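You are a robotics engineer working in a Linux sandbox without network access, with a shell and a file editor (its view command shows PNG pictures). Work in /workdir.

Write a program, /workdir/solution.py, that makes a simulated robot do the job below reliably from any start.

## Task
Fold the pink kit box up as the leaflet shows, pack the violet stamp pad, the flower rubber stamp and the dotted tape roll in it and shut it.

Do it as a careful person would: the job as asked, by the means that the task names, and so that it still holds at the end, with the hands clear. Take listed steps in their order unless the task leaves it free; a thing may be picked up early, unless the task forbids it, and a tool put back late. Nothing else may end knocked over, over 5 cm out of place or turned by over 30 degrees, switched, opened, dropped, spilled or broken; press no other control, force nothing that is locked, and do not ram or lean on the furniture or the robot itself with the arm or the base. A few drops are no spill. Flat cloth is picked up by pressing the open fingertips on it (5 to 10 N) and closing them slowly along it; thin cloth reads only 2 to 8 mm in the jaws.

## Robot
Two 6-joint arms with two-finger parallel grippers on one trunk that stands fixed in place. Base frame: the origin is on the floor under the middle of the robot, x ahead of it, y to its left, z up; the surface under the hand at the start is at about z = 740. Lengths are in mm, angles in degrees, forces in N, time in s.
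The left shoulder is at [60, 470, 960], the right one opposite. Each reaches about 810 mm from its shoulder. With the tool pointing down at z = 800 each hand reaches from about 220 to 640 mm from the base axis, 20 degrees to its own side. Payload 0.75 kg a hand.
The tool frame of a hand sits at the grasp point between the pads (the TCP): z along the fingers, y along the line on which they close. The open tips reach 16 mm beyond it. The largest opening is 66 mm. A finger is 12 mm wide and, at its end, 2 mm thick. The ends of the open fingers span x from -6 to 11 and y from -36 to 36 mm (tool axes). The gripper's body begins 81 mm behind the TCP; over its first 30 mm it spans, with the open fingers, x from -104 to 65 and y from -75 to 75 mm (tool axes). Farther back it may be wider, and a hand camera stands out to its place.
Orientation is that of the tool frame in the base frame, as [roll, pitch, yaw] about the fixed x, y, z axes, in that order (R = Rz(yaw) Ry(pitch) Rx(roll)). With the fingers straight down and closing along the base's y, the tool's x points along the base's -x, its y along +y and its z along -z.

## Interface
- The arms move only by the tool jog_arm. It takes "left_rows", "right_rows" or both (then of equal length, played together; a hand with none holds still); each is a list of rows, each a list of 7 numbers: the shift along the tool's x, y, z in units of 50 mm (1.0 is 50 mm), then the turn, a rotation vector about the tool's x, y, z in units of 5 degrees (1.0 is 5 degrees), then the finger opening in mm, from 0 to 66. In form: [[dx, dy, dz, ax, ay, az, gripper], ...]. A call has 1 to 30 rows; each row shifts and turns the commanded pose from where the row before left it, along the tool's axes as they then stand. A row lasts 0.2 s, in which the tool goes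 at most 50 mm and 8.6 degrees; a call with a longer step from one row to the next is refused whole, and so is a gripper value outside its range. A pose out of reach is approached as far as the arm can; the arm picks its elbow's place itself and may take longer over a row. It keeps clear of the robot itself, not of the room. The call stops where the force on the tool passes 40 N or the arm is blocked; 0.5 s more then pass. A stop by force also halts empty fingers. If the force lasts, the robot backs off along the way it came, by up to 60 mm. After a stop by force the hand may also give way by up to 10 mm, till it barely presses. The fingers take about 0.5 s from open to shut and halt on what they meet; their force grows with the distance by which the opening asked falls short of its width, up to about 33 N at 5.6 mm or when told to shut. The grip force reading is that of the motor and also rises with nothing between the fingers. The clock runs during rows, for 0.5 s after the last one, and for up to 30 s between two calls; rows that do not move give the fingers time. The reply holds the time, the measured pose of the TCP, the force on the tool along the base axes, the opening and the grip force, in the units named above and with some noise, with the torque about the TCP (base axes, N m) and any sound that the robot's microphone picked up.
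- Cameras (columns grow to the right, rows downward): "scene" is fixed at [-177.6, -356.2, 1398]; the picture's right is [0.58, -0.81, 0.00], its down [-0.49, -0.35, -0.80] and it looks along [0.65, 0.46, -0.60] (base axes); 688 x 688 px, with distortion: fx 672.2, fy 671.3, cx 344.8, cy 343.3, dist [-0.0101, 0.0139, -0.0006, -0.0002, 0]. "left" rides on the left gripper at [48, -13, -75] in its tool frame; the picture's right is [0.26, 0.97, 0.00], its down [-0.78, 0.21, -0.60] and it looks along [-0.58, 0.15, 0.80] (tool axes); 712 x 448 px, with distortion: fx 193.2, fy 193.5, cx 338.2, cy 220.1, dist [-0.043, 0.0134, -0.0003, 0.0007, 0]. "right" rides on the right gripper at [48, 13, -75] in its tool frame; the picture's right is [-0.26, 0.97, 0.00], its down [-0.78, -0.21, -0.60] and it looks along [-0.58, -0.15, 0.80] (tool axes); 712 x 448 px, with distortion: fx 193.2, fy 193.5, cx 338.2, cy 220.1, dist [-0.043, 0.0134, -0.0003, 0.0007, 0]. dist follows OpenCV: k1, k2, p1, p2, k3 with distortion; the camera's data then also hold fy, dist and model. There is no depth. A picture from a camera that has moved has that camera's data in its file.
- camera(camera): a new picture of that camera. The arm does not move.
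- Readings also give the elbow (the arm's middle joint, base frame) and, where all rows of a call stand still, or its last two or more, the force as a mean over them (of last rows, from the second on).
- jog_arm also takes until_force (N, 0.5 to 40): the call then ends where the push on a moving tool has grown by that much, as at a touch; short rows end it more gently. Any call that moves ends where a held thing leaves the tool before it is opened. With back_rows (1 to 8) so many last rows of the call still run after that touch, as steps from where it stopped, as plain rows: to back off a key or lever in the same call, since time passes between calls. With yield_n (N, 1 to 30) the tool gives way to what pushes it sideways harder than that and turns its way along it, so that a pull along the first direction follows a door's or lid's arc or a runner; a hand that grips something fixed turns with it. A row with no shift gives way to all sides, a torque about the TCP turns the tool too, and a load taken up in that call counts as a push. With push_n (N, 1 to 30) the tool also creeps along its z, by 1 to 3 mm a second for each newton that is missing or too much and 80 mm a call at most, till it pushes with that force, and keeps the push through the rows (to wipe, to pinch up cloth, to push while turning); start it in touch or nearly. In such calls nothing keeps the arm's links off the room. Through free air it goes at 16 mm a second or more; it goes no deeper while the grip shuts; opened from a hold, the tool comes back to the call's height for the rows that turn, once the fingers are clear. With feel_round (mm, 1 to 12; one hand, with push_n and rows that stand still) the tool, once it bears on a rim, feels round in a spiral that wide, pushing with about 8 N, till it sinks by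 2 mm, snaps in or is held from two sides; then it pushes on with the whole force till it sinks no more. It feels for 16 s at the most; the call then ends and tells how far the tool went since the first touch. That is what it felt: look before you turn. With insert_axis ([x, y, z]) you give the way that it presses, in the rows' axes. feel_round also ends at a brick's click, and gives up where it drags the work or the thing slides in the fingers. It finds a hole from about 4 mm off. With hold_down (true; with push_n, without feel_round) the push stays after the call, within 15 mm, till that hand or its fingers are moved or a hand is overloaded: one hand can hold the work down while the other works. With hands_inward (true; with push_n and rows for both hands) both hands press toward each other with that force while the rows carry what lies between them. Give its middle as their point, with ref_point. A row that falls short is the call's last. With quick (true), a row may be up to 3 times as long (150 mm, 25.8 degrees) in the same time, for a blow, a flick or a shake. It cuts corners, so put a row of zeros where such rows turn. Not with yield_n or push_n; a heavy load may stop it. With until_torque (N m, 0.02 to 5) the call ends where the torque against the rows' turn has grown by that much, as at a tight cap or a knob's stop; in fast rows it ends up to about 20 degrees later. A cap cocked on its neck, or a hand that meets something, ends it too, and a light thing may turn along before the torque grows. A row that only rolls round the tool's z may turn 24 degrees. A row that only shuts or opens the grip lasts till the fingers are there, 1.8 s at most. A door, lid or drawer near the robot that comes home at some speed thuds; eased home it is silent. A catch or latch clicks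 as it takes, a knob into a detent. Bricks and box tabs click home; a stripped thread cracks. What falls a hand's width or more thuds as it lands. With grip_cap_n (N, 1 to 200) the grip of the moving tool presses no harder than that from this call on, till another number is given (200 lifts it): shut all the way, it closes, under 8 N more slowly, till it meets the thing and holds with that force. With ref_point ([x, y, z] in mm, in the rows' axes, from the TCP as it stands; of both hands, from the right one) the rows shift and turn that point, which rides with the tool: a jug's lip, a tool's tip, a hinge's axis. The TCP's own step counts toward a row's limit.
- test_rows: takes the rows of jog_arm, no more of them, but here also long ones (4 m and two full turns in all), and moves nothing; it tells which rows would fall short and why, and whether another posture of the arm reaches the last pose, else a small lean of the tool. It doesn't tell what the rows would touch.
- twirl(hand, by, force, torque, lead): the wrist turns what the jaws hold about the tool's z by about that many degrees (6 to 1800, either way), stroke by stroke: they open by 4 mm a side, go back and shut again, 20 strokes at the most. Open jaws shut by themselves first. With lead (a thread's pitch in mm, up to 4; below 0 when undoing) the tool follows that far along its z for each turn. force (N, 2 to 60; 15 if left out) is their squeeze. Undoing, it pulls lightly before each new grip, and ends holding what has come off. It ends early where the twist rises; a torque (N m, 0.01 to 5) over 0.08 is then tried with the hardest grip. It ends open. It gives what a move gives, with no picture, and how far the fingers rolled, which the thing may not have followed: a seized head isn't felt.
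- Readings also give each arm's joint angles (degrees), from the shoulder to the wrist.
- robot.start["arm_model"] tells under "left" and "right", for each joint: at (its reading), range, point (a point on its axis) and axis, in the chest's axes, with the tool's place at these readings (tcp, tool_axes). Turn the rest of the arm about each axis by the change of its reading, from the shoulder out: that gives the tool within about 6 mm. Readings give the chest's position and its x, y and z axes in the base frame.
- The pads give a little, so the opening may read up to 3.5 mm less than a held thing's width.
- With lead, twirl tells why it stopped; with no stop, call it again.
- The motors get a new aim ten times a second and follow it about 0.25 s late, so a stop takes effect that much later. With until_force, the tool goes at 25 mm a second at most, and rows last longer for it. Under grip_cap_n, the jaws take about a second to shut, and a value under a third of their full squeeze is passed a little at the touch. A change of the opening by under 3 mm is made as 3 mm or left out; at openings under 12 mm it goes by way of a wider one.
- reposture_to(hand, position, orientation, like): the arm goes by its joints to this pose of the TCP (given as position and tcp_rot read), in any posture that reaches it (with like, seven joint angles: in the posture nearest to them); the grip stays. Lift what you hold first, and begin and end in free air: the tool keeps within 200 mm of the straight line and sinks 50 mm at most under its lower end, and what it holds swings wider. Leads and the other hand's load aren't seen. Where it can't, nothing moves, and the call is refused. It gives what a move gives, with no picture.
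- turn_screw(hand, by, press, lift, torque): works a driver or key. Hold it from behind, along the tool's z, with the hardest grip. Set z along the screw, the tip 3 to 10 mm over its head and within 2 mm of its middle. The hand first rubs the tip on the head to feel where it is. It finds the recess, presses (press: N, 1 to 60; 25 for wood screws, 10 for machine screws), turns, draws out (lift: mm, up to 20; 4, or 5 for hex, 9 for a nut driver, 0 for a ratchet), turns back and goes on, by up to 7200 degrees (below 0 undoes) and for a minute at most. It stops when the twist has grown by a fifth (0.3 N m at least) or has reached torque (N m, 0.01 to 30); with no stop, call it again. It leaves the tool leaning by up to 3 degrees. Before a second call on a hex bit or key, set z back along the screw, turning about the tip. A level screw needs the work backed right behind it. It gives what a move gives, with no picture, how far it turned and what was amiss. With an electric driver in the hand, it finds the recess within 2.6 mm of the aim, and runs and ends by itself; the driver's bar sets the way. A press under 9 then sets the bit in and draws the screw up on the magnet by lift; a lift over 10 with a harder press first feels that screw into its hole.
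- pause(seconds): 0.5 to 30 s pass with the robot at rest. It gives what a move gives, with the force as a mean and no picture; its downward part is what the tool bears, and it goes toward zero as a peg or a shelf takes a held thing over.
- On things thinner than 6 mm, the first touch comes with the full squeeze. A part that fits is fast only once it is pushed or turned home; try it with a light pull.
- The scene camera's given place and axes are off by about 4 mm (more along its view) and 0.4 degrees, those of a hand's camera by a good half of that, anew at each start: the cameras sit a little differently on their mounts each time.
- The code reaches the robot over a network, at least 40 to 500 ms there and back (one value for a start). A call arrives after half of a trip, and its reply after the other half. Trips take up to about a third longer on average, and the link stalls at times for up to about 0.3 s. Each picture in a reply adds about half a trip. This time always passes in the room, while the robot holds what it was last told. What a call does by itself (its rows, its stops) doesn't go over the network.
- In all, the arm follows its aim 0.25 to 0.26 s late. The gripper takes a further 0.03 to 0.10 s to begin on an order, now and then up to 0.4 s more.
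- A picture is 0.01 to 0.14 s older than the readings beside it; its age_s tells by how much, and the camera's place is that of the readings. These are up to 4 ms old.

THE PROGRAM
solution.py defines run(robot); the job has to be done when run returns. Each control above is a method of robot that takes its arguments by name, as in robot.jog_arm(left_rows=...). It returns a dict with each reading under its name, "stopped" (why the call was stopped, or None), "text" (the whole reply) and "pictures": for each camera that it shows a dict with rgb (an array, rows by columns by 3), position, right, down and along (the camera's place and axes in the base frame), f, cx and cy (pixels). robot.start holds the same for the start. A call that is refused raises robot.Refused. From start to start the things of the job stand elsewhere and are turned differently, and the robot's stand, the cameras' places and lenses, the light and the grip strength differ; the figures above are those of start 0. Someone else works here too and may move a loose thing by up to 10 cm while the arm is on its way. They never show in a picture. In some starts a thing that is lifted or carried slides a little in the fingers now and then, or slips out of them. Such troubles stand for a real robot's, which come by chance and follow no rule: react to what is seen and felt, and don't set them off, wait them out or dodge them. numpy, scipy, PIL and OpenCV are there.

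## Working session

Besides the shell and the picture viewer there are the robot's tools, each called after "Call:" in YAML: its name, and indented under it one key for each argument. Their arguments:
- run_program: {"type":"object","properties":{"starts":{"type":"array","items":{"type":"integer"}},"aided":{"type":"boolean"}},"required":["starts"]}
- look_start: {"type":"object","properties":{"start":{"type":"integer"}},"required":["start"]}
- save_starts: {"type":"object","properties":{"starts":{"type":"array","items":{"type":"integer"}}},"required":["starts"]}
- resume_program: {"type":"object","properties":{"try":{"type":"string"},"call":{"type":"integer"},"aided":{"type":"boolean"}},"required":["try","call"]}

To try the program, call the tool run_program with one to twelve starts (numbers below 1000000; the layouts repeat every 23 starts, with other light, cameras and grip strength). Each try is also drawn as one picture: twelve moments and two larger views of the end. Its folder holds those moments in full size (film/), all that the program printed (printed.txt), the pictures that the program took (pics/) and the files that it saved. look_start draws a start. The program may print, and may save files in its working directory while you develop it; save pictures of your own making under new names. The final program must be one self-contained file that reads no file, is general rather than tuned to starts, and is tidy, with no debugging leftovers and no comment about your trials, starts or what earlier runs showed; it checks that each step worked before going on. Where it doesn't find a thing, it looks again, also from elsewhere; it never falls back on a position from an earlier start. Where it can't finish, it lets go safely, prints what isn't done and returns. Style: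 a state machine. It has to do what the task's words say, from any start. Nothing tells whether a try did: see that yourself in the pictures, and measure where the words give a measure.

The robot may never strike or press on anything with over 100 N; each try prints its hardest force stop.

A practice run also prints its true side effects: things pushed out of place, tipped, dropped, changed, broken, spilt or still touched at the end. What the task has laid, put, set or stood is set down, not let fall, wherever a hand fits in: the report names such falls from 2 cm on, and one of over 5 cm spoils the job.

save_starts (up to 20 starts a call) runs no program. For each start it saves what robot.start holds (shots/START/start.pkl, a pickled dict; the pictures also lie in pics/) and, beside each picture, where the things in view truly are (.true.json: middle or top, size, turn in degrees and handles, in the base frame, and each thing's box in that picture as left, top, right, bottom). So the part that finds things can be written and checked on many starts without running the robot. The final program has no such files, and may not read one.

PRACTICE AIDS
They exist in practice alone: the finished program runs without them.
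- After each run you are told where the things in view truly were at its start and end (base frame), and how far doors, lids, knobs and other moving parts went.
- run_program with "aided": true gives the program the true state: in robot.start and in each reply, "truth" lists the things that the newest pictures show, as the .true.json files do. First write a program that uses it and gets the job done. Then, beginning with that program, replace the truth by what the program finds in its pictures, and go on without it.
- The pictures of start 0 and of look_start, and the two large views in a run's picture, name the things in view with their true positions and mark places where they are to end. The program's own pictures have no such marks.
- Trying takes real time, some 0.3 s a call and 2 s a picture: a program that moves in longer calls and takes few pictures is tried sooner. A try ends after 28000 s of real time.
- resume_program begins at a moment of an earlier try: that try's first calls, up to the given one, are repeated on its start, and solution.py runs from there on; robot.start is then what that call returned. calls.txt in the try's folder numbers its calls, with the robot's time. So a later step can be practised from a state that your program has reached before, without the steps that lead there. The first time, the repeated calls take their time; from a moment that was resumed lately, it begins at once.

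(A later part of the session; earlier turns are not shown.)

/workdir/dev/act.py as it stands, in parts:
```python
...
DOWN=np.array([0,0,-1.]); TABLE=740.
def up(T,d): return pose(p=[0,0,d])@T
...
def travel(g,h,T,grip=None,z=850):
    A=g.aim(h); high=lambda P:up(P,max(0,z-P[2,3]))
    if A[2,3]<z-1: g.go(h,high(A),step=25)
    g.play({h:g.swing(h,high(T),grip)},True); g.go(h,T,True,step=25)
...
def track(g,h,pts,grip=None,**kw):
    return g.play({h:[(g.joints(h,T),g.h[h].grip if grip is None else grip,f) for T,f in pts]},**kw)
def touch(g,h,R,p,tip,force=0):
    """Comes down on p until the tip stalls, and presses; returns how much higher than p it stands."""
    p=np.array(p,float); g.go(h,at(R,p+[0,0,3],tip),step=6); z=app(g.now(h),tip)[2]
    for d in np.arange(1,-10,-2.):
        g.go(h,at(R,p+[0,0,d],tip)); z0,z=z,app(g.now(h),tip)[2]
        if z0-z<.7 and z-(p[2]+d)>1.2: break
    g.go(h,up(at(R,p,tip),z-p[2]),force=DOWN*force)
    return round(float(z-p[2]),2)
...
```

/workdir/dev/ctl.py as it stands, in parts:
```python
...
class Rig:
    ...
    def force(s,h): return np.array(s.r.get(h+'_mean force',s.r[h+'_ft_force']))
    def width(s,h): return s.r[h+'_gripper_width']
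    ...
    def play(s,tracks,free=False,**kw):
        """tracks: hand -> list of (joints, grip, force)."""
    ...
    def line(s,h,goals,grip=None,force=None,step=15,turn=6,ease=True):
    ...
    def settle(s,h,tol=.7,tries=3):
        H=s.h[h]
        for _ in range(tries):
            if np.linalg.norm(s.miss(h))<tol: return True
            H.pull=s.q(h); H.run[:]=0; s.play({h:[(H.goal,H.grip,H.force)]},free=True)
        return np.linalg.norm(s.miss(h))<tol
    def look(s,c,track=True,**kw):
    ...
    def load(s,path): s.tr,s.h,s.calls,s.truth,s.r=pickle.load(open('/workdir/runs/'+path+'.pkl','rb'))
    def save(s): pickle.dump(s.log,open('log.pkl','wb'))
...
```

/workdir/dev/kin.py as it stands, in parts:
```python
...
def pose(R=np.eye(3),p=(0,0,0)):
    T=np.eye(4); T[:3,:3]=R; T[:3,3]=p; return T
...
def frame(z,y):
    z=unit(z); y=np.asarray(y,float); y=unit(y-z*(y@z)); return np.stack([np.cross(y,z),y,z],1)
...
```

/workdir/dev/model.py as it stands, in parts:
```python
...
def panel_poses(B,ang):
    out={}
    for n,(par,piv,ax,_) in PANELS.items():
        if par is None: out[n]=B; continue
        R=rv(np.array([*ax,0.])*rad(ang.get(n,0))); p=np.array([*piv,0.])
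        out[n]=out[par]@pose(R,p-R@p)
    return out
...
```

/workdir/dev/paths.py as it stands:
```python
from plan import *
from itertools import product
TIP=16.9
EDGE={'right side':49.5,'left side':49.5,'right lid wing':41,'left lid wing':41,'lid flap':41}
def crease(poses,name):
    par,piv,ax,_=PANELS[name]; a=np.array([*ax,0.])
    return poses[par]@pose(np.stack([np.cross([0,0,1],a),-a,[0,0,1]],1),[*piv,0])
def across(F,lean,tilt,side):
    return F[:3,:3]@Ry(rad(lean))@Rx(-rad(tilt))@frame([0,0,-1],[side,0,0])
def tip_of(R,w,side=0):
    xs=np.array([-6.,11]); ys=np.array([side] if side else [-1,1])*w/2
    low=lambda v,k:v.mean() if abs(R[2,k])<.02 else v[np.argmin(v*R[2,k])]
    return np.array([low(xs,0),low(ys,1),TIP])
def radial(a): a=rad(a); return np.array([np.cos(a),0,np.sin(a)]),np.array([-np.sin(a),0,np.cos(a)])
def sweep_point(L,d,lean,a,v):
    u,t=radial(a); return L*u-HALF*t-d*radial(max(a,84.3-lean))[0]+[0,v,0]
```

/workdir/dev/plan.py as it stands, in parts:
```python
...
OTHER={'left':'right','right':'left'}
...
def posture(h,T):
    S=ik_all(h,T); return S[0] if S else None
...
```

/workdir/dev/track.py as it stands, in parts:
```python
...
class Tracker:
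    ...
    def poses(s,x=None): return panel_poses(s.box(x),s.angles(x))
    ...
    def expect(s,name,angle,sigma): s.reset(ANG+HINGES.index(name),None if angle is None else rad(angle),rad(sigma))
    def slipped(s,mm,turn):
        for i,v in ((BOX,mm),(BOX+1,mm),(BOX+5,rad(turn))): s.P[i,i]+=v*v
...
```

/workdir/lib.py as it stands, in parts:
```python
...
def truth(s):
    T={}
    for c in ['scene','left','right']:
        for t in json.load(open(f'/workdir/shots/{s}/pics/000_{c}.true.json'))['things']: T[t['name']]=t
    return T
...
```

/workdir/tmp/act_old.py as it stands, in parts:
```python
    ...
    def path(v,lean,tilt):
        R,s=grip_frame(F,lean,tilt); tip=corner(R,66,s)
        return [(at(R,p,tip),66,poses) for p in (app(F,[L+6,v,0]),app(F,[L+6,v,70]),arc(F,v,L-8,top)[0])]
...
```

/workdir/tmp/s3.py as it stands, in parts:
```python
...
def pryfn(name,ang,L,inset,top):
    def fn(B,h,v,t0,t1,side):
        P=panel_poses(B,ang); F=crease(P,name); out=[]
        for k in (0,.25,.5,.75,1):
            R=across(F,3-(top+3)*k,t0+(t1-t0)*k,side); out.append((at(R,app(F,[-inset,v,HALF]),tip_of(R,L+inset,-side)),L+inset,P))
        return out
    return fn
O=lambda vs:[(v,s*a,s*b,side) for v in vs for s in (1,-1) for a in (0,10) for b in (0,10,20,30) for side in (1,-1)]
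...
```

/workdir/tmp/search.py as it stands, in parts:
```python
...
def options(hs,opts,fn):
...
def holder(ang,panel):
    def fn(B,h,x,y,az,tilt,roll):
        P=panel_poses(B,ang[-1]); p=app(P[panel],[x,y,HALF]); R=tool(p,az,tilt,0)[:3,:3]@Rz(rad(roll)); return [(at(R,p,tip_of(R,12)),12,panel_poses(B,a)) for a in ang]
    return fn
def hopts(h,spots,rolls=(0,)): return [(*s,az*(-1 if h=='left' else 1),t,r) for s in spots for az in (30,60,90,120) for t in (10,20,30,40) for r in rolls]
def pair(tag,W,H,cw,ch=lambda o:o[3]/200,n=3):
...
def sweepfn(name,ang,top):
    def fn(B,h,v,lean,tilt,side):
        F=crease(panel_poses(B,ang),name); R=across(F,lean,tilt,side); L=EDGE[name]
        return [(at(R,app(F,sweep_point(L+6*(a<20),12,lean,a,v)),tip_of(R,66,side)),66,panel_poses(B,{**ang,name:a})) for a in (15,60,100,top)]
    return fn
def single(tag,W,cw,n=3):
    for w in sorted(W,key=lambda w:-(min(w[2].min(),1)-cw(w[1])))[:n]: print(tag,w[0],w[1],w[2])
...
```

Call:
resume_program:
  try: "027_start4"
  call: 118
  aided: true

```text
start 4: the program ran to its end; ended at 249 s after 27 calls; force stops 0; side effects: none; picture: runs/028_start4/film.png
truly, at the start (base frame, mm): pink kit box middle [392.0, 9.0, 741.0], turned -3.0 degrees; violet stamp pad middle [444.0, -259.0, 748.0], turned 48.0 degrees; pink kit box inside top [392.0, 10.0, 743.0], turned -3.0 degrees; flower rubber stamp middle [455.0, -347.0, 749.0], turned 93.0 degrees; dotted tape roll middle [534.0, -282.0, 749.0], turned 161.0 degrees; pink kit box inner wall middle [385.0, -143.0, 741.0], turned to -0.0 degrees (shut 90.0, open 0.0); pink kit box left side middle [276.0, 14.0, 741.0], turned to 0.0 degrees (shut 90.0, open 0.0); pink kit box back wall middle [396.0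, 105.0, 741.0], turned to -0.0 degrees (shut 90.0, open 0.0); pink kit box wall top middle [387.0, -115.0, 741.0], turned to -0.0 degrees (shut 90.0, open 0.0); pink kit box left back ear middle [280.0, 109.0, 741.0], turned to 0.0 degrees (shut 90.0, open 0.0); pink kit box front wall middle [388.0, -87.0, 741.0], turned to -0.0 degrees (shut 90.0, open 0.0); pink kit box left front ear middle [272.0, -84.0, 741.0], turned to -0.0 degrees (shut 90.0, open 0.0); pink kit box right side middle [508.0, 4.0, 741.0], turned to 0.0 degrees (shut 90.0, open 0.0); pink kit box right back ear middle [512.0, 99.0, 741.0], turned to 0.0 degrees (shut 90.0, open 0.0); pink kit box lid middle [400.0, 196.0, 741.0], turned to -0.0 degrees (shut 90.0, open 0.0); pink kit box left lid wing middle [295.0, 203.0, 741.0], turned to 0.0 degrees (shut 90.0, open 0.0)
truly, at the end (base frame, mm): pink kit box middle [369.0, 158.0, 742.0], turned -8.0 degrees; violet stamp pad middle [444.0, -259.0, 748.0], turned 48.0 degrees; pink kit box inside top [369.0, 160.0, 743.0], turned -8.0 degrees; flower rubber stamp middle [455.0, -347.0, 749.0], turned 93.0 degrees; dotted tape roll middle [534.0, -282.0, 749.0], turned 161.0 degrees; pink kit box right side middle [484.0, 141.0, 742.0], turned to 0.0 degrees (shut 90.0, open 0.0); pink kit box right back ear middle [497.0, 236.0, 742.0], turned to 0.1 degrees (shut 90.0, open 0.0); pink kit box back wall middle [383.0, 253.0, 742.0], turned to -0.0 degrees (shut 90.0, open 0.0); pink kit box right front ear middle [470.0, 45.0, 742.0], turned to 0.0 degrees (shut 90.0, open 0.0); pink kit box front wall middle [355.0, 63.0, 742.0], turned to 0.0 degrees (shut 90.0, open 0.0); pink kit box lid middle [395.0, 343.0, 742.0], turned to -0.0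 degrees (shut 90.0, open 0.0); pink kit box wall top middle [351.0, 35.0, 742.0], turned to -0.0 degrees (shut 90.0, open 0.0); pink kit box inner wall middle [347.0, 8.0, 742.0], turned to -0.0 degrees (shut 90.0, open 0.0); pink kit box left side middle [254.0, 174.0, 742.0], turned to 0.0 degrees (shut 90.0, open 0.0); pink kit box left back ear middle [268.0, 269.0, 742.0], turned to 0.0 degrees (shut 90.0, open 0.0); pink kit box lid flap middle [408.0, 429.0, 741.0], turned to 0.0 degrees (shut 90.0, open 0.0)
truly, parts that move: pink kit box inner wall turns from 90 (shut) to 0 (open) degrees: -0 at the start, -0 to -0 on the way, -0 at the end; pink kit box left side turns from 90 (shut) to 0 (open) degrees: 0 at the start, 0 to 0 on the way, 0 at the end; pink kit box back wall turns from 90 (shut) to 0 (open) degrees: -0 at the start, -0 to -0 on the way, -0 at the end; pink kit box wall top turns from 90 (shut) to 0 (open) degrees: -0 at the start, -0 to -0 on the way, -0 at the end; pink kit box left back ear turns from 90 (shut) to 0 (open) degrees: 0 at the start, 0 to 0 on the way, 0 at the end; pink kit box front wall turns from 90 (shut) to 0 (open) degrees: -0 at the start, -0 to 0.1 on the way, 0 at the end; pink kit box left front ear turns from 90 (shut) to 0 (open) degrees: -0 at the start, -0 to -0 on the way, 0 at the end; pink kit box right side turns from 90 (shut) to 0 (open) degrees: 0 at the start, 0 to 2.9 on the way, 0 at the end
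  dz 0.32 grip 42.6 2.8 [-1.3 44.9  2.  41.3 44.9  3. ]
    39.9 0.1 [-1.7 45.1  2.  37.8 45.3  7.7] [12.  -6.3 12.6] {}
    39.5 0.1 [-2.9 45.4  2.4 35.2 45.6 12.9] [12.1 -6.3 10. ] {}
    39.5 0.1 [-3.9 45.7  2.3 32.5 46.1 17.6] [10.6 -7.7 10.4] {}
    39.1 0.0 [-5.1 46.   2.8 28.8 46.5 22.2] [ 9.  -5.3 10.2] {}
    39.1 0.0 [-6.6 46.2  2.8 24.7 46.4 26.3] [ 8.7 -5.5  8.2] {}
    38.4 0.1 [-7.8 46.5  2.7 20.  46.8 29.3] [ 1.9  0.4 21.6] {}
  top 38.0 [-7.9 46.6  2.6 19.4 46.6 29. ] {} [371, 158, 741] -8.0 
  set {} [369, 158, 742] -8.0 
MARK pried call 145 time 248.6
```

```bash
cd /workdir; cat > solution.py <<'E'
import sys; sys.path.insert(0,'/workdir/dev')
from act import *
def run(robot):
    g=Rig(robot)
    try: work(g)
    finally: g.save()
def trial(g,h,name,L,inset,v,side,off,cap,press):
    w=L+inset+4; level=deg(2*HALF/w)+off; F=crease(g.tr.poses(),name); R=across(F,level,0,side); x=2.5; tip=np.array([x,-side*w/2,TIP])
    if np.linalg.norm(g.aim(h)[:3,3]-app(F,[20,v,30]))>60: travel(g,h,at(R,app(F,[-inset,v,15]),tip),w)
    else: g.go(h,at(R,app(F,[-inset,v,15]),tip),True,grip=w)
    g.tr.slipped(3,1); g.tr.expect(name,g.truth[name]['now'],2); g.look(h); a0=g.truth[name]['now']
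    F=crease(g.tr.poses(),name); R=across(F,level,0,side); g.go(h,at(R,app(F,[-inset,v,8]),tip),True); g.settle(h,tries=1)
    p=app(F,[-inset,v,HALF]); e=touch(g,h,R,p,tip,press); p[2]+=e; f0=g.force(h)[2]
    def step(lean,force=press): return at(across(F,lean,0,side),p,[x,-side*(L+inset)/2,TIP]),DOWN*force
    u=lambda:app(inv(F)@g.now(h),[[x,k*side*g.width(h)/2,TIP] for k in (-1,1)])[:,[0,2]].ravel()
    track(g,h,[step(level)]*6,L-8,grip_cap_n=cap); u1=u(); f1=g.force(h)[2]
    track(g,h,[step(l) for l in np.linspace(level,-.5,16)]); u2=u(); f2=g.force(h)[2]
    track(g,h,[step(l) for l in np.linspace(-1.5,-7,5)]); g.look(h,track=False); a=g.truth[name]['now']
    print(name[:7],off,cap,press,'dz',e,u1,u2,g.width(h),'F',round(f0),round(f1),round(f2),round(g.force(h)[2]),'ang',a0,a)
    track(g,h,[step(l,10) for l in np.linspace(-5,level,4)]); g.play({h:g.line(h,[up(g.aim(h),d) for d in (0,0,3,8,14)],grip=w)},grip_cap_n=200); g.look(h,track=False)
def work(g):
    g.load('027_start4/mark_A')
    for name,v,side in (('right side',45,1),('left side',-45,-1)):
        for off,cap,press in ((.3,9,24),(1.2,9,24),(-.4,9,24),(.3,6,24),(.3,12,30),(.3,9,24)): trial(g,'left',name,49.5,11,v,side,off,cap,press)
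E
```

```text
(no output)
```

Call:
resume_program:
  try: "027_start4"
  call: 118
  aided: true

```text
start 4: the program ran to its end; ended at 467 s after 189 calls; force stops 1, the hardest at 40 N; side effects: none; picture: runs/029_start4/film.png
truly, at the start (base frame, mm): pink kit box middle [392.0, 9.0, 741.0], turned -3.0 degrees; violet stamp pad middle [444.0, -259.0, 748.0], turned 48.0 degrees; pink kit box inside top [392.0, 10.0, 743.0], turned -3.0 degrees; flower rubber stamp middle [455.0, -347.0, 749.0], turned 93.0 degrees; dotted tape roll middle [534.0, -282.0, 749.0], turned 161.0 degrees; pink kit box inner wall middle [385.0, -143.0, 741.0], turned to -0.0 degrees (shut 90.0, open 0.0); pink kit box left side middle [276.0, 14.0, 741.0], turned to 0.0 degrees (shut 90.0, open 0.0); pink kit box back wall middle [396.0, 105.0, 741.0], turned to -0.0 degrees (shut 90.0, open 0.0); pink kit box wall top middle [387.0, -115.0, 741.0], turned to -0.0 degrees (shut 90.0, open 0.0); pink kit box left back ear middle [280.0, 109.0, 741.0], turned to 0.0 degrees (shut 90.0, open 0.0); pink kit box front wall middle [388.0, -87.0, 741.0], turned to -0.0 degrees (shut 90.0, open 0.0); pink kit box left front ear middle [272.0, -84.0, 741.0], turned to -0.0 degrees (shut 90.0, open 0.0); pink kit box right side middle [508.0, 4.0, 741.0], turned to 0.0 degrees (shut 90.0, open 0.0); pink kit box right back ear middle [512.0, 99.0, 741.0], turned to 0.0 degrees (shut 90.0, open 0.0); pink kit box lid middle [400.0, 196.0, 741.0], turned to -0.0 degrees (shut 90.0, open 0.0); pink kit box left lid wing middle [295.0, 203.0, 741.0], turned to 0.0 degrees (shut 90.0, open 0.0)
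truly, at the end (base frame, mm): pink kit box middle [398.0, 147.0, 741.0], turned -11.0 degrees; violet stamp pad middle [444.0, -259.0, 748.0], turned 48.0 degrees; pink kit box inside top [399.0, 149.0, 743.0], turned -11.0 degrees; flower rubber stamp middle [455.0, -347.0, 749.0], turned 93.0 degrees; dotted tape roll middle [534.0, -282.0, 749.0], turned 161.0 degrees; pink kit box left side middle [284.0, 169.0, 742.0], turned to 0.0 degrees (shut 90.0, open 0.0); pink kit box left back ear middle [303.0, 263.0, 742.0], turned to 0.3 degrees (shut 90.0, open 0.0); pink kit box back wall middle [416.0, 242.0, 742.0], turned to 0.0 degrees (shut 90.0, open 0.0); pink kit box left front ear middle [266.0, 74.0, 742.0], turned to 0.1 degrees (shut 90.0, open 0.0); pink kit box left lid wing middle [331.0, 354.0, 742.0], turned to 0.0 degrees (shut 90.0, open 0.0); pink kit box front wall middle [380.0, 53.0, 742.0], turned to 0.0 degrees (shut 90.0, open 0.0); pink kit box lid middle [434.0, 331.0, 742.0], turned to -0.0 degrees (shut 90.0, open 0.0); pink kit box wall top middle [375.0, 25.0, 742.0], turned to -0.0 degrees (shut 90.0, open 0.0); pink kit box inner wall middle [369.0, -2.0, 742.0], turned to -0.0 degrees (shut 90.0, open 0.0); pink kit box right side middle [512.0, 125.0, 742.0], turned to 0.0 degrees (shut 90.0, open 0.0); pink kit box right back ear middle [530.0, 219.0, 742.0], turned to 0.4 degrees (shut 90.0, open 0.0)
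truly, parts that move: pink kit box inner wall turns from 90 (shut) to 0 (open) degrees: -0 at the start, -0 to -0 on the way, -0 at the end; pink kit box left side turns from 90 (shut) to 0 (open) degrees: 0 at the start, -0.1 to 12.4 on the way, 0 at the end; pink kit box back wall turns from 90 (shut) to 0 (open) degrees: -0 at the start, -0 to -0 on the way, 0 at the end; pink kit box wall top turns from 90 (shut) to 0 (open) degrees: -0 at the start, -0 to -0 on the way, -0 at the end; pink kit box left back ear turns from 90 (shut) to 0 (open) degrees: 0 at the start, 0 to 0.3 on the way, 0.3 at the end; pink kit box front wall turns from 90 (shut) to 0 (open) degrees: -0 at the start, -0 to 0.1 on the way, 0 at the end; pink kit box left front ear turns from 90 (shut) to 0 (open) degrees: -0 at the start, -0 to 0.1 on the way, 0.1 at the end; pink kit box right side turns from 90 (shut) to 0 (open) degrees: 0 at the start, -0.1 to 11.7 on the way, 0 at the end
right s 0.3 9 24 dz 0.82 [-7.8  1.7 48.7 -0.8] [-8.2  1.9 48.4  2.4] 56.2 F 26 12 12 11 ang 0.0 11.3
right s 1.2 9 24 dz 2.02 [-4.8  1.1 46.8 -1.4] [-6.1  1.7 45.2  2.1] 50.5 F 24 10 10 11 ang -0.0 10.3
right s -0.4 9 24 dz -0.39 [-10.1   1.1  48.7  -0.7] [-10.7   1.3  48.2   1.8] 58.5 F 24 14 14 13 ang -0.0 11.5
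right s 0.3 6 24 dz 0.17 [-8.3  1.2 48.6 -1.1] [-8.8  1.4 48.2  1.8] 56.6 F 23 12 14 13 ang -0.0 11.2
right s 0.3 12 30 dz 0.48 [-8.8  1.4 48.9 -1. ] [-9.4  1.4 48.4  1.9] 57.4 F 29 16 17 18 ang -0.0 11.7
right s 0.3 9 24 dz 0.28 [-8.6  1.  49.8 -1.7] [-8.9  1.  49.2  1.6] 57.8 F 25 13 12 12 ang -0.0 11.5
left si 0.3 9 24 dz 0.24 [-11.1   1.2  49.3  -1.5] [-11.2   1.3  49.2   1.8] 60.0 F 19 22 23 23 ang 0.0 12.4
left si 1.2 9 24 dz 1.23 [-5.   1.5 48.5 -1.3] [-5.1  1.4 48.1  2.3] 52.8 F 28 29 23 24 ang -0.1 11.4
left si -0.4 9 24 dz 0.76 [-13.2   1.4  49.   -1.2] [-13.    1.5  48.9   1.8] 61.6 F 22 21 24 24 ang -0.0 12.2
left si 0.3 6 24 dz 0.27 [-11.3   1.5  49.   -1.4] [-11.3   1.5  48.7   1.9] 59.7 F 28 24 24 26 ang -0.0 11.5
   STOPPED 286 stopped in row 7 (left hand): the force on the tool passed its limit at 40 N (the readings are from 
left si 0.3 12 30 dz -0.19 [-9.5  1.1 48.3 -1.6] [-9.6  1.6 48.9 -0.5] 52.4 F 34 35 1 30 ang -0.0 10.7
left si 0.3 9 24 dz -0.17 [-10.4   1.2  48.1  -1.6] [-10.8   1.3  47.7   1.9] 58.1 F 27 25 28 28 ang -0.0 12.0
```

```bash
cd /workdir; cat >> dev/paths.py <<'E'
def ear_pose(B,name,a,side,wall=86):
    """The hand upright with its pads on either face of an ear that stands at a degrees."""
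    F=crease(panel_poses(B,{PANELS[name][0]:wall}),name); u,t=radial(a); n=F[:3,:3]@t*side
    R=frame([0,0,-1],n); return at(R,app(F,39*u+[0,np.sign(F[2,1])*126,0]),[2.5,0,TIP])
E
cat > tmp/s5.py <<'E'
from s3 import *
search.XS=(385,425)
S={'left side':80,'right side':80}
search.YC=110
for name in ('left side','right side'): single(f'pry '+name,options(['left'],O((-45,45)),pryfn(name,{},49.5,11,28)),c,2)
for name,ang in (('right side',{'left side':18}),('left side',{'right side':82})):
    W=options(['left'],list(product((-45,45),(5,10),(-10,0,10,20),(1,-1))),sweepfn(name,ang,133))
    H=options(['right'],hopts('right',list(product((0,30,-30),(-50,)))),holder([{**ang,name:a} for a in (90,133)],'base'))
    pair('sweep '+name,W,H,lambda o:abs(o[2])/100-o[1]/30,n=2)
ang=dict(S)
for name,yc in (('left back ear',110),('right back ear',110),('left front ear',-55),('right front ear',-55)):
    search.YC=yc; hw='left' if 'back' in name else 'right'; hh=OTHER[hw]; sg=-1 if hw=='left' else 1
    fn=lambda B,h,side:[(ear_pose(B,name,a,side),3,panel_poses(B,{**ang,name:a})) for a in np.linspace(0,158,9)]
    for side in (1,-1): print([None if q is None else int(deg(q[5])) for T,_,_ in fn(pose(p=[425,yc,741.4]),hw,side) for q in [posture(hw,T)]])
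    W=options([hw],[(1,),(-1,)],fn); H=options([hh],hopts(hh,list(product((-35,0,35),(50*sg,)))),holder([ang],'base'))
    pair('ear '+name,W,H,lambda o:0,n=2); ang={**ang,name:92}
search.YC=-55; single('pry inner',options(['right'],O((-50,-20,0,20)),pryfn('wall top',ang,54,7,35)),c,3)
E
cd tmp; python3 s5.py
```

```text
pry left side left (-45, 0, 0, 1) [ 1.2  2.2 18.3  6.8]
pry left side left (-45, 0, 0, -1) [ 1.6  2.2 18.3  6.8]
pry right side left (45, 10, 0, 1) [1.1 2.6 1.9 6.8]
pry right side left (45, 0, 0, 1) [0.6 2.6 2.  6.8]
sweep right side 0.92 gap 42 left (45, 5, 10, -1) [1.1 3.4 1.6 7.9] right (-30, -50, 30, 30, 0) [ 1.6  3.3 20.2  3.9]
sweep right side 0.87 gap 33 left (45, 5, 20, -1) [1.5 3.3 1.5 7. ] right (-30, -50, 60, 20, 0) [ 1.2  3.5 17.7  6.4]
sweep left side 0.9 gap 35 left (-45, 10, 0, -1) [ 1.4  1.1 18.5  7.5] right (30, -50, 90, 40, 0) [0.8 3.  9.5 1.9]
sweep left side 0.8 gap 32 left (-45, 10, 10, -1) [ 2.3  1.  18.5  7.9] right (30, -50, 90, 40, 0) [0.8 3.  9.5 1.9]
[-46, -67, -87, -107, -126, -144, -162, 179, 160]
[132, 111, 91, 72, 53, 34, 16, 0, -18]
ear left back ear -0.05 gap 9 left (-1,) [ 1.9  6.3 16.9  7.2] right (35, -50, 90, 40, 0) [0.7 3.  9.1 1.9]
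[118, 139, 160, -178, -156, -135, -115, -95, -75]
[-60, -40, -19, 1, 22, 43, 64, 84, 104]
ear right back ear 0.85 gap 31 left (-1,) [1.4 6.9 5.2 7.5] right (-35, -50, 90, 30, 0) [ 1.5  3.3 16.1  3.1]
[138, 117, 97, 77, 58, 39, 21, 3, -14]
[-41, -62, -82, -101, -121, -139, -158, -176, 165]
ear left front ear -0.05 gap 9 right (1,) [ 1.7  6.3 16.9  7.2] left (35, 50, -90, 40, 0) [1.5 3.  9.1 3.4]
[-55, -35, -14, 6, 27, 48, 68, 88, 108]
[123, 144, 165, -173, -151, -131, -110, -90, -71]
ear right front ear 0.4 gap 29 right (1,) [0.6 6.9 5.2 7.4] left (-35, 50, -30, 30, 0) [ 1.   3.3 20.6  1.3]
pry inner right (-50, 0, 0, 1) [ 1.6  2.3 18.5  2.2]
pry inner right (-50, 0, 0, -1) [ 1.6  2.3 15.1  2.2]
pry inner right (-50, 0, 0, 1) [ 1.6  2.3 18.5  2.2]
```

```bash
cd /workdir && wc -l dev/*.py solution.py && cat dev/kin.py dev/model.py dev/track.py
```

```text
   80 dev/act.py
  114 dev/ctl.py
   41 dev/flat.py
   50 dev/kin.py
   45 dev/model.py
   20 dev/paths.py
   46 dev/plan.py
   48 dev/rob.py
  138 dev/track.py
   24 solution.py
  606 total
import numpy as np, cv2, pickle
from scipy.spatial.transform import Rotation as Rot
rad=np.radians; deg=np.degrees
def rv(v): return cv2.Rodrigues(np.asarray(v,float))[0]
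def logr(R): return Rot.from_matrix(R).as_rotvec()
def Rx(a): c,s=np.cos(a),np.sin(a); return np.array([[1,0,0],[0,c,-s],[0,s,c]])
def Ry(a): c,s=np.cos(a),np.sin(a); return np.array([[c,0,s],[0,1,0],[-s,0,c]])
def Rz(a): c,s=np.cos(a),np.sin(a); return np.array([[c,-s,0],[s,c,0],[0,0,1]])
def unit(v): v=np.asarray(v,float); return v/np.linalg.norm(v)
def pose(R=np.eye(3),p=(0,0,0)):
    T=np.eye(4); T[:3,:3]=R; T[:3,3]=p; return T
def inv(T): return pose(T[:3,:3].T,-T[:3,:3].T@T[:3,3])
def app(T,P): return np.asarray(P,float)@T[:3,:3].T+T[:3,3]
def frame(z,y):
    z=unit(z); y=np.asarray(y,float); y=unit(y-z*(y@z)); return np.stack([np.cross(y,z),y,z],1)
UP=np.array([59.55,300.]); FORE=300.; HAND=199.7
LIM=rad([[-175,175],[-104,70],[2,178],[-175,175],[-105,126],[-175,175]])
TOOL0=np.array([[0,0,1.],[0,1,0],[-1,0,0]])
def shoulder(side): return np.array([60.,470. if side=='left' else -470.,960.])
def fk(side,q,full=False):
    s=-1 if side=='left' else 1
    p0=shoulder(side); R0=Rz(s*q[0]); R1=R0@Ry(q[1]); p2=p0+R1@[UP[0],0,UP[1]]
    R2=R1@Ry(q[2]-np.pi/2); p4=p2+R2[:,0]*FORE; R3=R2@Rx(s*q[3]); R4=R3@Ry(q[4]); R5=R4@Rx(s*q[5])
    T=pose(R5@TOOL0,p4+R5[:,0]*HAND)
    if not full: return T
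    return T,np.array([p0,p0,p2,p4,p4,p4]),np.array([[0,0,s],R0[:,1],R0[:,1],s*R2[:,0],R3[:,1],s*R4[:,0]])
def jac(side,q):
    T,P,A=fk(side,q,True); return np.vstack([np.cross(A,T[:3,3]-P).T,A.T])
def ik_all(side,T):
    s=-1 if side=='left' else 1
    w=T[:3,3]-T[:3,2]*HAND-shoulder(side); r=np.hypot(w[0],w[1]); d=np.hypot(r,w[2]); L=np.hypot(*UP)
    c=(L*L+d*d-FORE**2)/(2*L*d)
    if abs(c)>=1: return []
    el=np.arctan2(w[2],r)+np.arccos(c); q1=np.arctan2(UP[1],UP[0])-el
    f=np.arctan2(L*np.sin(el)-w[2],r-L*np.cos(el)); q2=f-q1+np.pi/2; yaw=np.arctan2(w[1],w[0])
    M=(Rz(yaw)@Ry(f)).T@T[:3,:3]@TOOL0.T; out=[]
    for g in (1,-1):
        b=g*np.arccos(np.clip(M[0,0],-1,1)); a=np.arctan2(g*M[1,0],-g*M[2,0]); c=np.arctan2(g*M[0,1],g*M[0,2])
        out.append(np.array([s*yaw,q1,q2,s*a,b,s*c]))
    return out
def ik(side,T,near=None,margin=0):
    S=[q for q in ik_all(side,T) if np.all(q>LIM[:,0]+margin) and np.all(q<LIM[:,1]-margin)]
    if not S: return None
    if near is None: return S[0]
    return min(S,key=lambda q:np.abs(q-near).sum())
def read_pose(r,side): return pose(Rot.from_euler('xyz',r[side+'_tcp_rot'],degrees=True).as_matrix(),r[side+'_position'])
def read_q(r,side): return rad(np.array(r[side+'_joint angles'])[[0,1,3,4,5,6]])
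def cam_pose(c):
    U,_,V=np.linalg.svd(np.stack([c['right'],c['down'],c['along']],1)); return pose(U@V,c['position'])
def lerp(A,B,t): return pose(A[:3,:3]@rv(t*logr(A[:3,:3].T@B[:3,:3])),A[:3,3]+t*(B[:3,3]-A[:3,3]))
from kin import *
HALF=1.4
def mir(P): return [(-x,y) for x,y in P[::-1]]
_side=[(91.5,-68.3),(141,-68.3),(141,68.3),(91.5,68.3)]
_be=[(95,68.3),(139,68.3),(139,105.5),(128.7,125),(95,125)]
_fe=[(95,-68.3),(95,-128.8),(129,-128.8),(139,-108),(139,-68.3)]
_wing=[(87,127.3),(96,129.3),(105.3,135.6),(116,148.7),(128,172),(128,231),(87,247.5)]
PANELS={
 'base':(None,None,None,[(-91.5,-71.5),(91.5,-71.5),(91.5,71.5),(-91.5,71.5)]),
 'right side':('base',(91.5,0),(0,-1),_side),'left side':('base',(-91.5,0),(0,1),mir(_side)),
 'right back ear':('right side',(0,68.3),(1,0),_be),'left back ear':('left side',(0,68.3),(1,0),mir(_be)),
 'right front ear':('right side',(0,-68.3),(-1,0),_fe),'left front ear':('left side',(0,-68.3),(-1,0),mir(_fe)),
 'front wall':('base',(0,-71.5),(-1,0),[(-92,-120.7),(92,-120.7),(92,-71.5),(-92,-71.5)]),
 'wall top':('front wall',(0,-120.7),(-1,0),[(-88.5,-127.3),(88.5,-127.3),(88.5,-120.7),(-88.5,-120.7)]),
 'inner wall':('wall top',(0,-127.3),(-1,0),[(-86,-174.8),(-68,-174.8),(-66,-177.8),(-35,-177.8),(-33,-174.8),(33,-174.8),(35,-177.8),(66,-177.8),(68,-174.8),(86,-174.8),(88.5,-127.3),(-88.5,-127.3)]),
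 'back wall':('base',(0,71.5),(1,0),[(-92,71.5),(92,71.5),(92,120.7),(-92,120.7)]),
 'lid':('back wall',(0,120.7),(1,0),[(-87.8,120.7),(87.8,120.7),(87.8,254.1),(-87.8,254.1)]),
 'right lid wing':('lid',(87,0),(0,-1),_wing),'left lid wing':('lid',(-87,0),(0,1),mir(_wing)),
 'lid flap':('lid',(0,253.3),(1,0),[(-82.4,253.3),(82.4,253.3),(70.4,294.3),(-70.4,294.3)]),
}
NAMES=list(PANELS)
def panel_poses(B,ang):
    out={}
    for n,(par,piv,ax,_) in PANELS.items():
        if par is None: out[n]=B; continue
        R=rv(np.array([*ax,0.])*rad(ang.get(n,0))); p=np.array([*piv,0.])
        out[n]=out[par]@pose(R,p-R@p)
    return out
def project(cam,C,P):
    d=app(inv(C),P); z=np.where(d[...,2]<3,np.nan,d[...,2]); x=d[...,0]/z; y=d[...,1]/z
    k1,k2,p1,p2,k3=cam['dist']; r2=x*x+y*y; f=1+k1*r2+k2*r2*r2+k3*r2**3
    return np.stack([cam['f']*(x*f+2*p1*x*y+p2*(r2+2*x*x))+cam['cx'],cam['fy']*(y*f+p1*(r2+2*y*y)+2*p2*x*y)+cam['cy']],-1)
def rays(cam,C,uv):
    K=np.array([[cam['f'],0,cam['cx']],[0,cam['fy'],cam['cy']],[0,0,1]])
    xy=cv2.undistortPointsIter(np.asarray(uv,float).reshape(-1,1,2),K,np.array(cam['dist'],float),None,None,(cv2.TERM_CRITERIA_COUNT,30,0))[:,0]
    return np.c_[xy,np.ones(len(xy))]@C[:3,:3].T
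def inside(poly,xy):
    a=np.array(poly,float); b=np.roll(a,-1,0); x=xy[:,0:1]; y=xy[:,1:2]
    with np.errstate(all='ignore'):
        return (((a[:,1]>y)!=(b[:,1]>y))&(x<a[:,0]+(y-a[:,1])*(b[:,0]-a[:,0])/(b[:,1]-a[:,1]))).sum(1)%2==1
def draw(img,cam,C,B,ang,col=(0,0,255),S=1):
    for n,T in panel_poses(B,ang).items():
        P=np.array(PANELS[n][3]); Q=np.roll(P,-1,0); t=np.linspace(0,1,8)[None,:,None]
        L=(P[:,None]*(1-t)+Q[:,None]*t).reshape(-1,2); uv=project(cam,C,app(T,np.c_[L,np.zeros(len(L))]))
        if np.all(np.isfinite(uv)) and np.abs(uv).max()<5000: cv2.polylines(img,[np.round(((uv+.5)*S-.5)*16).astype(np.int32)],True,col,1,cv2.LINE_AA,4)
from model import *
from scipy.ndimage import map_coordinates
HINGES=NAMES[1:]
ARM={'left':0,'right':12}; SCENE=24; BOX=30; ANG=36; SHAKE=50; NX=56
def lineage(n): return [] if n=='base' else lineage(PANELS[n][0])+[HINGES.index(n)]
def edge_samples(step=5):
    P=[];N=[];K=[];E=[]
    for k,(n,(_,_,_,poly)) in enumerate(PANELS.items()):
        a=np.array(poly,float); b=np.roll(a,-1,0)
        for j,(p,q) in enumerate(zip(a,b)):
            L=np.linalg.norm(q-p)
            if L<8: continue
            for t in np.linspace(3/L,1-3/L,max(1,int(L/step))):
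                P.append([*(p+t*(q-p)),0]);N.append([(q[1]-p[1])/L,(p[0]-q[0])/L,0]);K.append(k);E.append(20*k+j)
    return np.array(P),np.array(N),np.array(K),np.array(E)
EP,EN,EK,EE=edge_samples()
CARRIES=np.array([[j in lineage(n) for j in range(len(HINGES))] for n in NAMES])
FINGER_EDGES=[((-1.6,.2,16),(-23.7,6.3,-45),14),((7.9,4.1,16),(16.4,21.2,-25),12),((0,.1,16.3),(6,.1,16.3),3)]
def sample(img,uv,order=1): return map_coordinates(img,[uv[...,1],uv[...,0]],order=order,mode='nearest')
def peak(d,s):
    j=np.clip(d.argmax(1),1,d.shape[1]-2); i=np.arange(len(j)); a,b,c=d[i,j-1],d[i,j],d[i,j+1]
    return s[j]+(s[1]-s[0])*np.clip(.5*(a-c)/np.minimum(a-2*b+c,-1e-9),-.5,.5),b
def hits(poses,eye,X):
    """For rays from eye through X: the ray parameter (1 at X) at which each panel is hit, or inf."""
    out=np.full((len(X),len(NAMES)),np.inf)
    for k,n in enumerate(NAMES):
        Ti=inv(poses[n]); e=app(Ti,eye); x=app(Ti,X)
        with np.errstate(all='ignore'): t=e[2]/(e[2]-x[:,2])
        t=np.where(np.isfinite(t),t,-1); ok=(t>0)&inside(PANELS[n][3],(e+t[:,None]*(x-e))[:,:2]); out[ok,k]=t[ok]
    return out
class View:
    def __init__(s,name,pic,r):
        s.name=name; s.pic=pic; s.C=cam_pose(pic)
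        f=cv2.GaussianBlur(pic['rgb'].astype(np.float32),(0,0),.6); tot=f.sum(-1)
        s.pink=(f[...,0]-f[...,1])/(tot+20); s.lum=tot/3
        lit=s.lum[s.pink>.04]; s.level=np.percentile(lit,70) if len(lit)>50 else 120
        s.dark=cv2.dilate(((s.lum<.5*s.level)&(s.pink<.05)|(s.lum<.25*s.level)).astype(np.uint8),np.ones((3,3)))
        if name in ARM: s.q=read_q(r,name); s.T=read_pose(r,name); s.width=r[name+'_gripper_width']
class Tracker:
    def __init__(s):
        s.x=np.zeros(NX); s.x[BOX+2]=741.4
        arm=[*rad([1.5,1.5,1.5,3,3,3]),2.5,2.5,3,*rad([.2]*3)]
        s.P=np.diag(np.array(arm*2+[5,5,5,*rad([.5]*3)]+[10,10,1,1e-4,1e-4,rad(3)]+[1e-4]*14+[0]*6)**2)
    def box(s,x=None):
        x=s.x if x is None else x; return pose(Rz(x[BOX+5])@Ry(x[BOX+4])@Rx(x[BOX+3]),x[BOX:BOX+3])
    def angles(s,x=None): return dict(zip(HINGES,deg((s.x if x is None else x)[ANG:SHAKE])))
    def poses(s,x=None): return panel_poses(s.box(x),s.angles(x))
    def reset(s,i,value,sigma):
        if value is not None: s.x[i]=value
        s.P[i,:]=0; s.P[:,i]=0; s.P[i,i]=sigma**2
    def expect(s,name,angle,sigma): s.reset(ANG+HINGES.index(name),None if angle is None else rad(angle),rad(sigma))
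    def slipped(s,mm,turn):
        for i,v in ((BOX,mm),(BOX+1,mm),(BOX+5,rad(turn))): s.P[i,i]+=v*v
    def moved(s,h,q):
        """The joints' errors depend a little on the posture."""
        seen=s.__dict__.setdefault('seen',{}); i=np.arange(6)+ARM[h]
        s.P[i,i]+=rad(.25)**2*min(np.abs(q-seen.get(h,q+1)).max()/.5,1); seen[h]=q
    def offsets(s,h): return s.x[ARM[h]:ARM[h]+6]
    def true_pose(s,h,q,T,x=None):
        x=s.x if x is None else x; return fk(h,q+x[ARM[h]:ARM[h]+6])@inv(fk(h,q))@T
    def mount(s,v,x):
        m=x[ARM[v.name]+6:ARM[v.name]+12]; return pose(p=m[:3])@inv(v.T)@v.C@pose(rv(m[3:]))
    def camera(s,v,x=None):
        x=s.x if x is None else x
        C=s.true_pose(v.name,v.q,v.T,x)@s.mount(v,x) if v.name in ARM else v.C@pose(rv(x[SCENE+3:SCENE+6]),x[SCENE:SCENE+3])
        return C@pose(rv(x[SHAKE+3:]),x[SHAKE:SHAKE+3])
    def twists(s,f,x,idx):
        """Small motions (in its own axes) of the frame f(x) per unit of each listed state."""
        Fi=inv(f(x)); out=np.zeros((6,NX))
        for i in idx:
            y=x.copy(); y[i]+=1e-5; D=Fi@f(y); out[:,i]=np.array([*D[:3,3],D[2,1],D[0,2],D[1,0]])/1e-5
        return out
    def normals(s,v,C,X,tangent,outward):
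        uv=project(v.pic,C,X); G=np.stack([project(v.pic,C,X+.01*e)-uv for e in np.eye(3)],-1)/.01
        t=np.einsum('nij,nj->ni',G,tangent); n=np.c_[t[:,1],-t[:,0]]; n/=np.linalg.norm(n,axis=1)[:,None]+1e-12
        g=np.einsum('ni,nij->nj',n,G); sg=np.where((g*outward).sum(1)<0,-1,1)[:,None]
        return uv,n*sg,g*sg
    def camera_rows(s,C,X,g,tw): return -np.c_[g@C[:3,:3],np.cross(X-C[:3,3],g)@C[:3,:3]]@tw
    def finger_edges(s,v,x,reach):
        X=[];Tn=[];O=[]
        for side in (-1,1):
            for a,b,n in FINGER_EDGES:
                a,b,c=[np.array([p[0],side*(p[1]+v.width/2),p[2]]) for p in (a,b,(3,1,0))]
                for t in np.linspace(.07,.97,n): X.append(a+t*(b-a)); Tn.append(unit(b-a)); O.append(c)
        X=np.array(X); C=s.mount(v,x); uv,n,g=s.normals(v,C,X,np.array(Tn),X-np.array(O))
        sg=np.sign((n*(uv-project(v.pic,C,np.array(O)))).sum(1))[:,None]; n=n*sg; g=g*sg
        o=np.arange(-reach-1.5,reach+1.6,.5); pr=sample(v.lum,uv[:,None]+n[:,None]*o[:,None])
        e,st=peak((pr[:,4:]-pr[:,:-4])/(pr[:,:-4]+30),o[2:-2]); ok=st>.35; k=ARM[v.name]+6
        return s.camera_rows(C,X,g,s.twists(lambda y:s.mount(v,y),x,range(k,k+6)))[ok],e[ok],np.full(ok.sum(),3.)
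    def box_edges(s,v,x,P,least):
        C=s.camera(v,x); eye=C[:3,3]; poses=s.poses(x); T=np.array([poses[n] for n in NAMES])[EK]; R=T[:,:3,:3]
        mid=np.einsum('nij,nj->ni',R,EP)+T[:,:3,3]; m=np.einsum('nij,nj->ni',R,EN); up=R[:,:,2]; look=eye-mid
        face=np.sign((look*up).sum(1)); rim=(look*m).sum(1)>0
        X=mid+up*(HALF*face*np.where(rim,-1,1))[:,None]; tan=np.cross(up,m)
        out=np.cross(tan,look); out/=np.linalg.norm(out,axis=1)[:,None]; out*=np.sign((out*(m+(X-mid))).sum(1))[:,None]
        uv,n,g=s.normals(v,C,X,tan,out); H,W=v.lum.shape; dist=np.linalg.norm(look,axis=1); px=np.linalg.norm(g,axis=1)
        ok=np.isfinite(px)&(uv[:,0]>4)&(uv[:,0]<W-5)&(uv[:,1]>4)&(uv[:,1]<H-5)&((look@C[:3,2])<-.35*dist)
        for gap in (np.full(len(px),2.),np.maximum(4/px,4)):
            i=np.where(ok)[0]; ok[i]=~np.isfinite(hits(poses,eye,X[i]+out[i]*gap[i,None])).any(1)
        X,uv,n,g,K,E=X[ok],uv[ok],n[ok],g[ok],EK[ok],EE[ok]
        own=range(ARM[v.name],ARM[v.name]+12) if v.name in ARM else range(SCENE,SCENE+6)
        J=s.camera_rows(C,X,g,s.twists(lambda y:s.camera(v,y),x,[*own,*range(SHAKE,NX)]))
        J-=s.camera_rows(s.box(x),X,g,s.twists(s.box,x,range(BOX,ANG)))
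        for j,name in enumerate(HINGES):
            _,piv,ax,_=PANELS[name]; F=poses[name]
            J[:,ANG+j]=CARRIES[K,j]*(np.cross(F[:3,:3]@[*ax,0],X-app(F,[*piv,0]))*g).sum(1)
        reach=np.clip(least*np.sqrt(((J@P)*J).sum(1)),2.5,40)
        if not len(X): return J,reach,reach,None
        o=np.arange(-np.ceil(reach.max())-2,np.ceil(reach.max())+2.1,.5); S=uv[:,None]+n[:,None]*o[:,None]
        pr=sample(v.pink,S); dk=sample(v.dark,S,0); o=o[2:-2]
        d=np.where((dk[:,:-4]+dk[:,4:]>0)|(pr[:,:-4]<.01)|(pr[:,4:]>.03)|(np.abs(o)>reach[:,None]+1),0,pr[:,:-4]-pr[:,4:])
        e,st=peak(d*(1-.3*np.abs(o)/(reach[:,None]+1)),o); ok=st>.03
        count=np.bincount(E[ok],minlength=E.max()+1)[E]; w=4/(1+count/4)
        return J[ok],e[ok],w[ok],dict(uv=uv,n=n,e=e,ok=ok,K=K,reach=reach)
    def update(s,views,fingers=False,shake=1.):
        for v in views:
            for i,sg in enumerate([.3]*3+[rad(.08)]*3): s.reset(SHAKE+i,0,sg*shake)
            x0=s.x.copy(); x=x0.copy(); A=np.linalg.inv(s.P); mind=[3,2.5,1.7,1.2,.8,.5,.3,.15,.05]
            for k,span in enumerate(mind):
                J,e,w,info=s.box_edges(v,x,s.P,span); tol=np.maximum(info['reach'][info['ok']]/5,.5) if info else e
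                if fingers:
                    Jf,ef,wf=s.finger_edges(v,x,max(2,12-2*k)); J=np.r_[J,Jf]; e=np.r_[e,ef]; w=np.r_[w,wf]; tol=np.r_[tol,np.full(len(ef),max(.5,2.5-.5*k))]
                d=np.zeros(NX)
                for _ in range(8):
                    r=e-J@d; ww=w/(1+(r/tol)**2)**(1 if k<4 else 2)*(.5/tol)**(1 if k<4 else 2)
                    Hs=J.T@(J*ww[:,None])+A; d=np.linalg.solve(Hs,J.T@(ww*e)-A@(x-x0))
                x=x+d
            s.x=x; P=np.linalg.inv(Hs); s.P=(P+P.T)/2; v.info=info; v.x=x.copy(); r=e-J@d
            v.good=int((np.abs(r)<1).sum()); v.found=len(r)
    def sigma(s,name): return deg(np.sqrt(s.P[(ANG+HINGES.index(name),)*2]))
def overlay(tr,v,S=1,gamma=.8):
    im=cv2.resize((255*(v.pic['rgb'][...,::-1]/255.)**gamma).astype(np.uint8),None,fx=S,fy=S,interpolation=cv2.INTER_CUBIC); x=getattr(v,'x',tr.x)
    draw(im,v.pic,tr.camera(v,x),tr.box(x),tr.angles(x),(255,80,0),S)
    f=getattr(v,'info',None)
    if f:
        for p,ok,e in zip(f['uv']+f['n']*f['e'][:,None]*f['ok'][:,None],f['ok'],f['e']):
            if ok: cv2.circle(im,tuple(int(a) for a in (p+.5)*S),1,(0,255,255) if abs(e)<1 else (0,0,255),-1)
    return im
```

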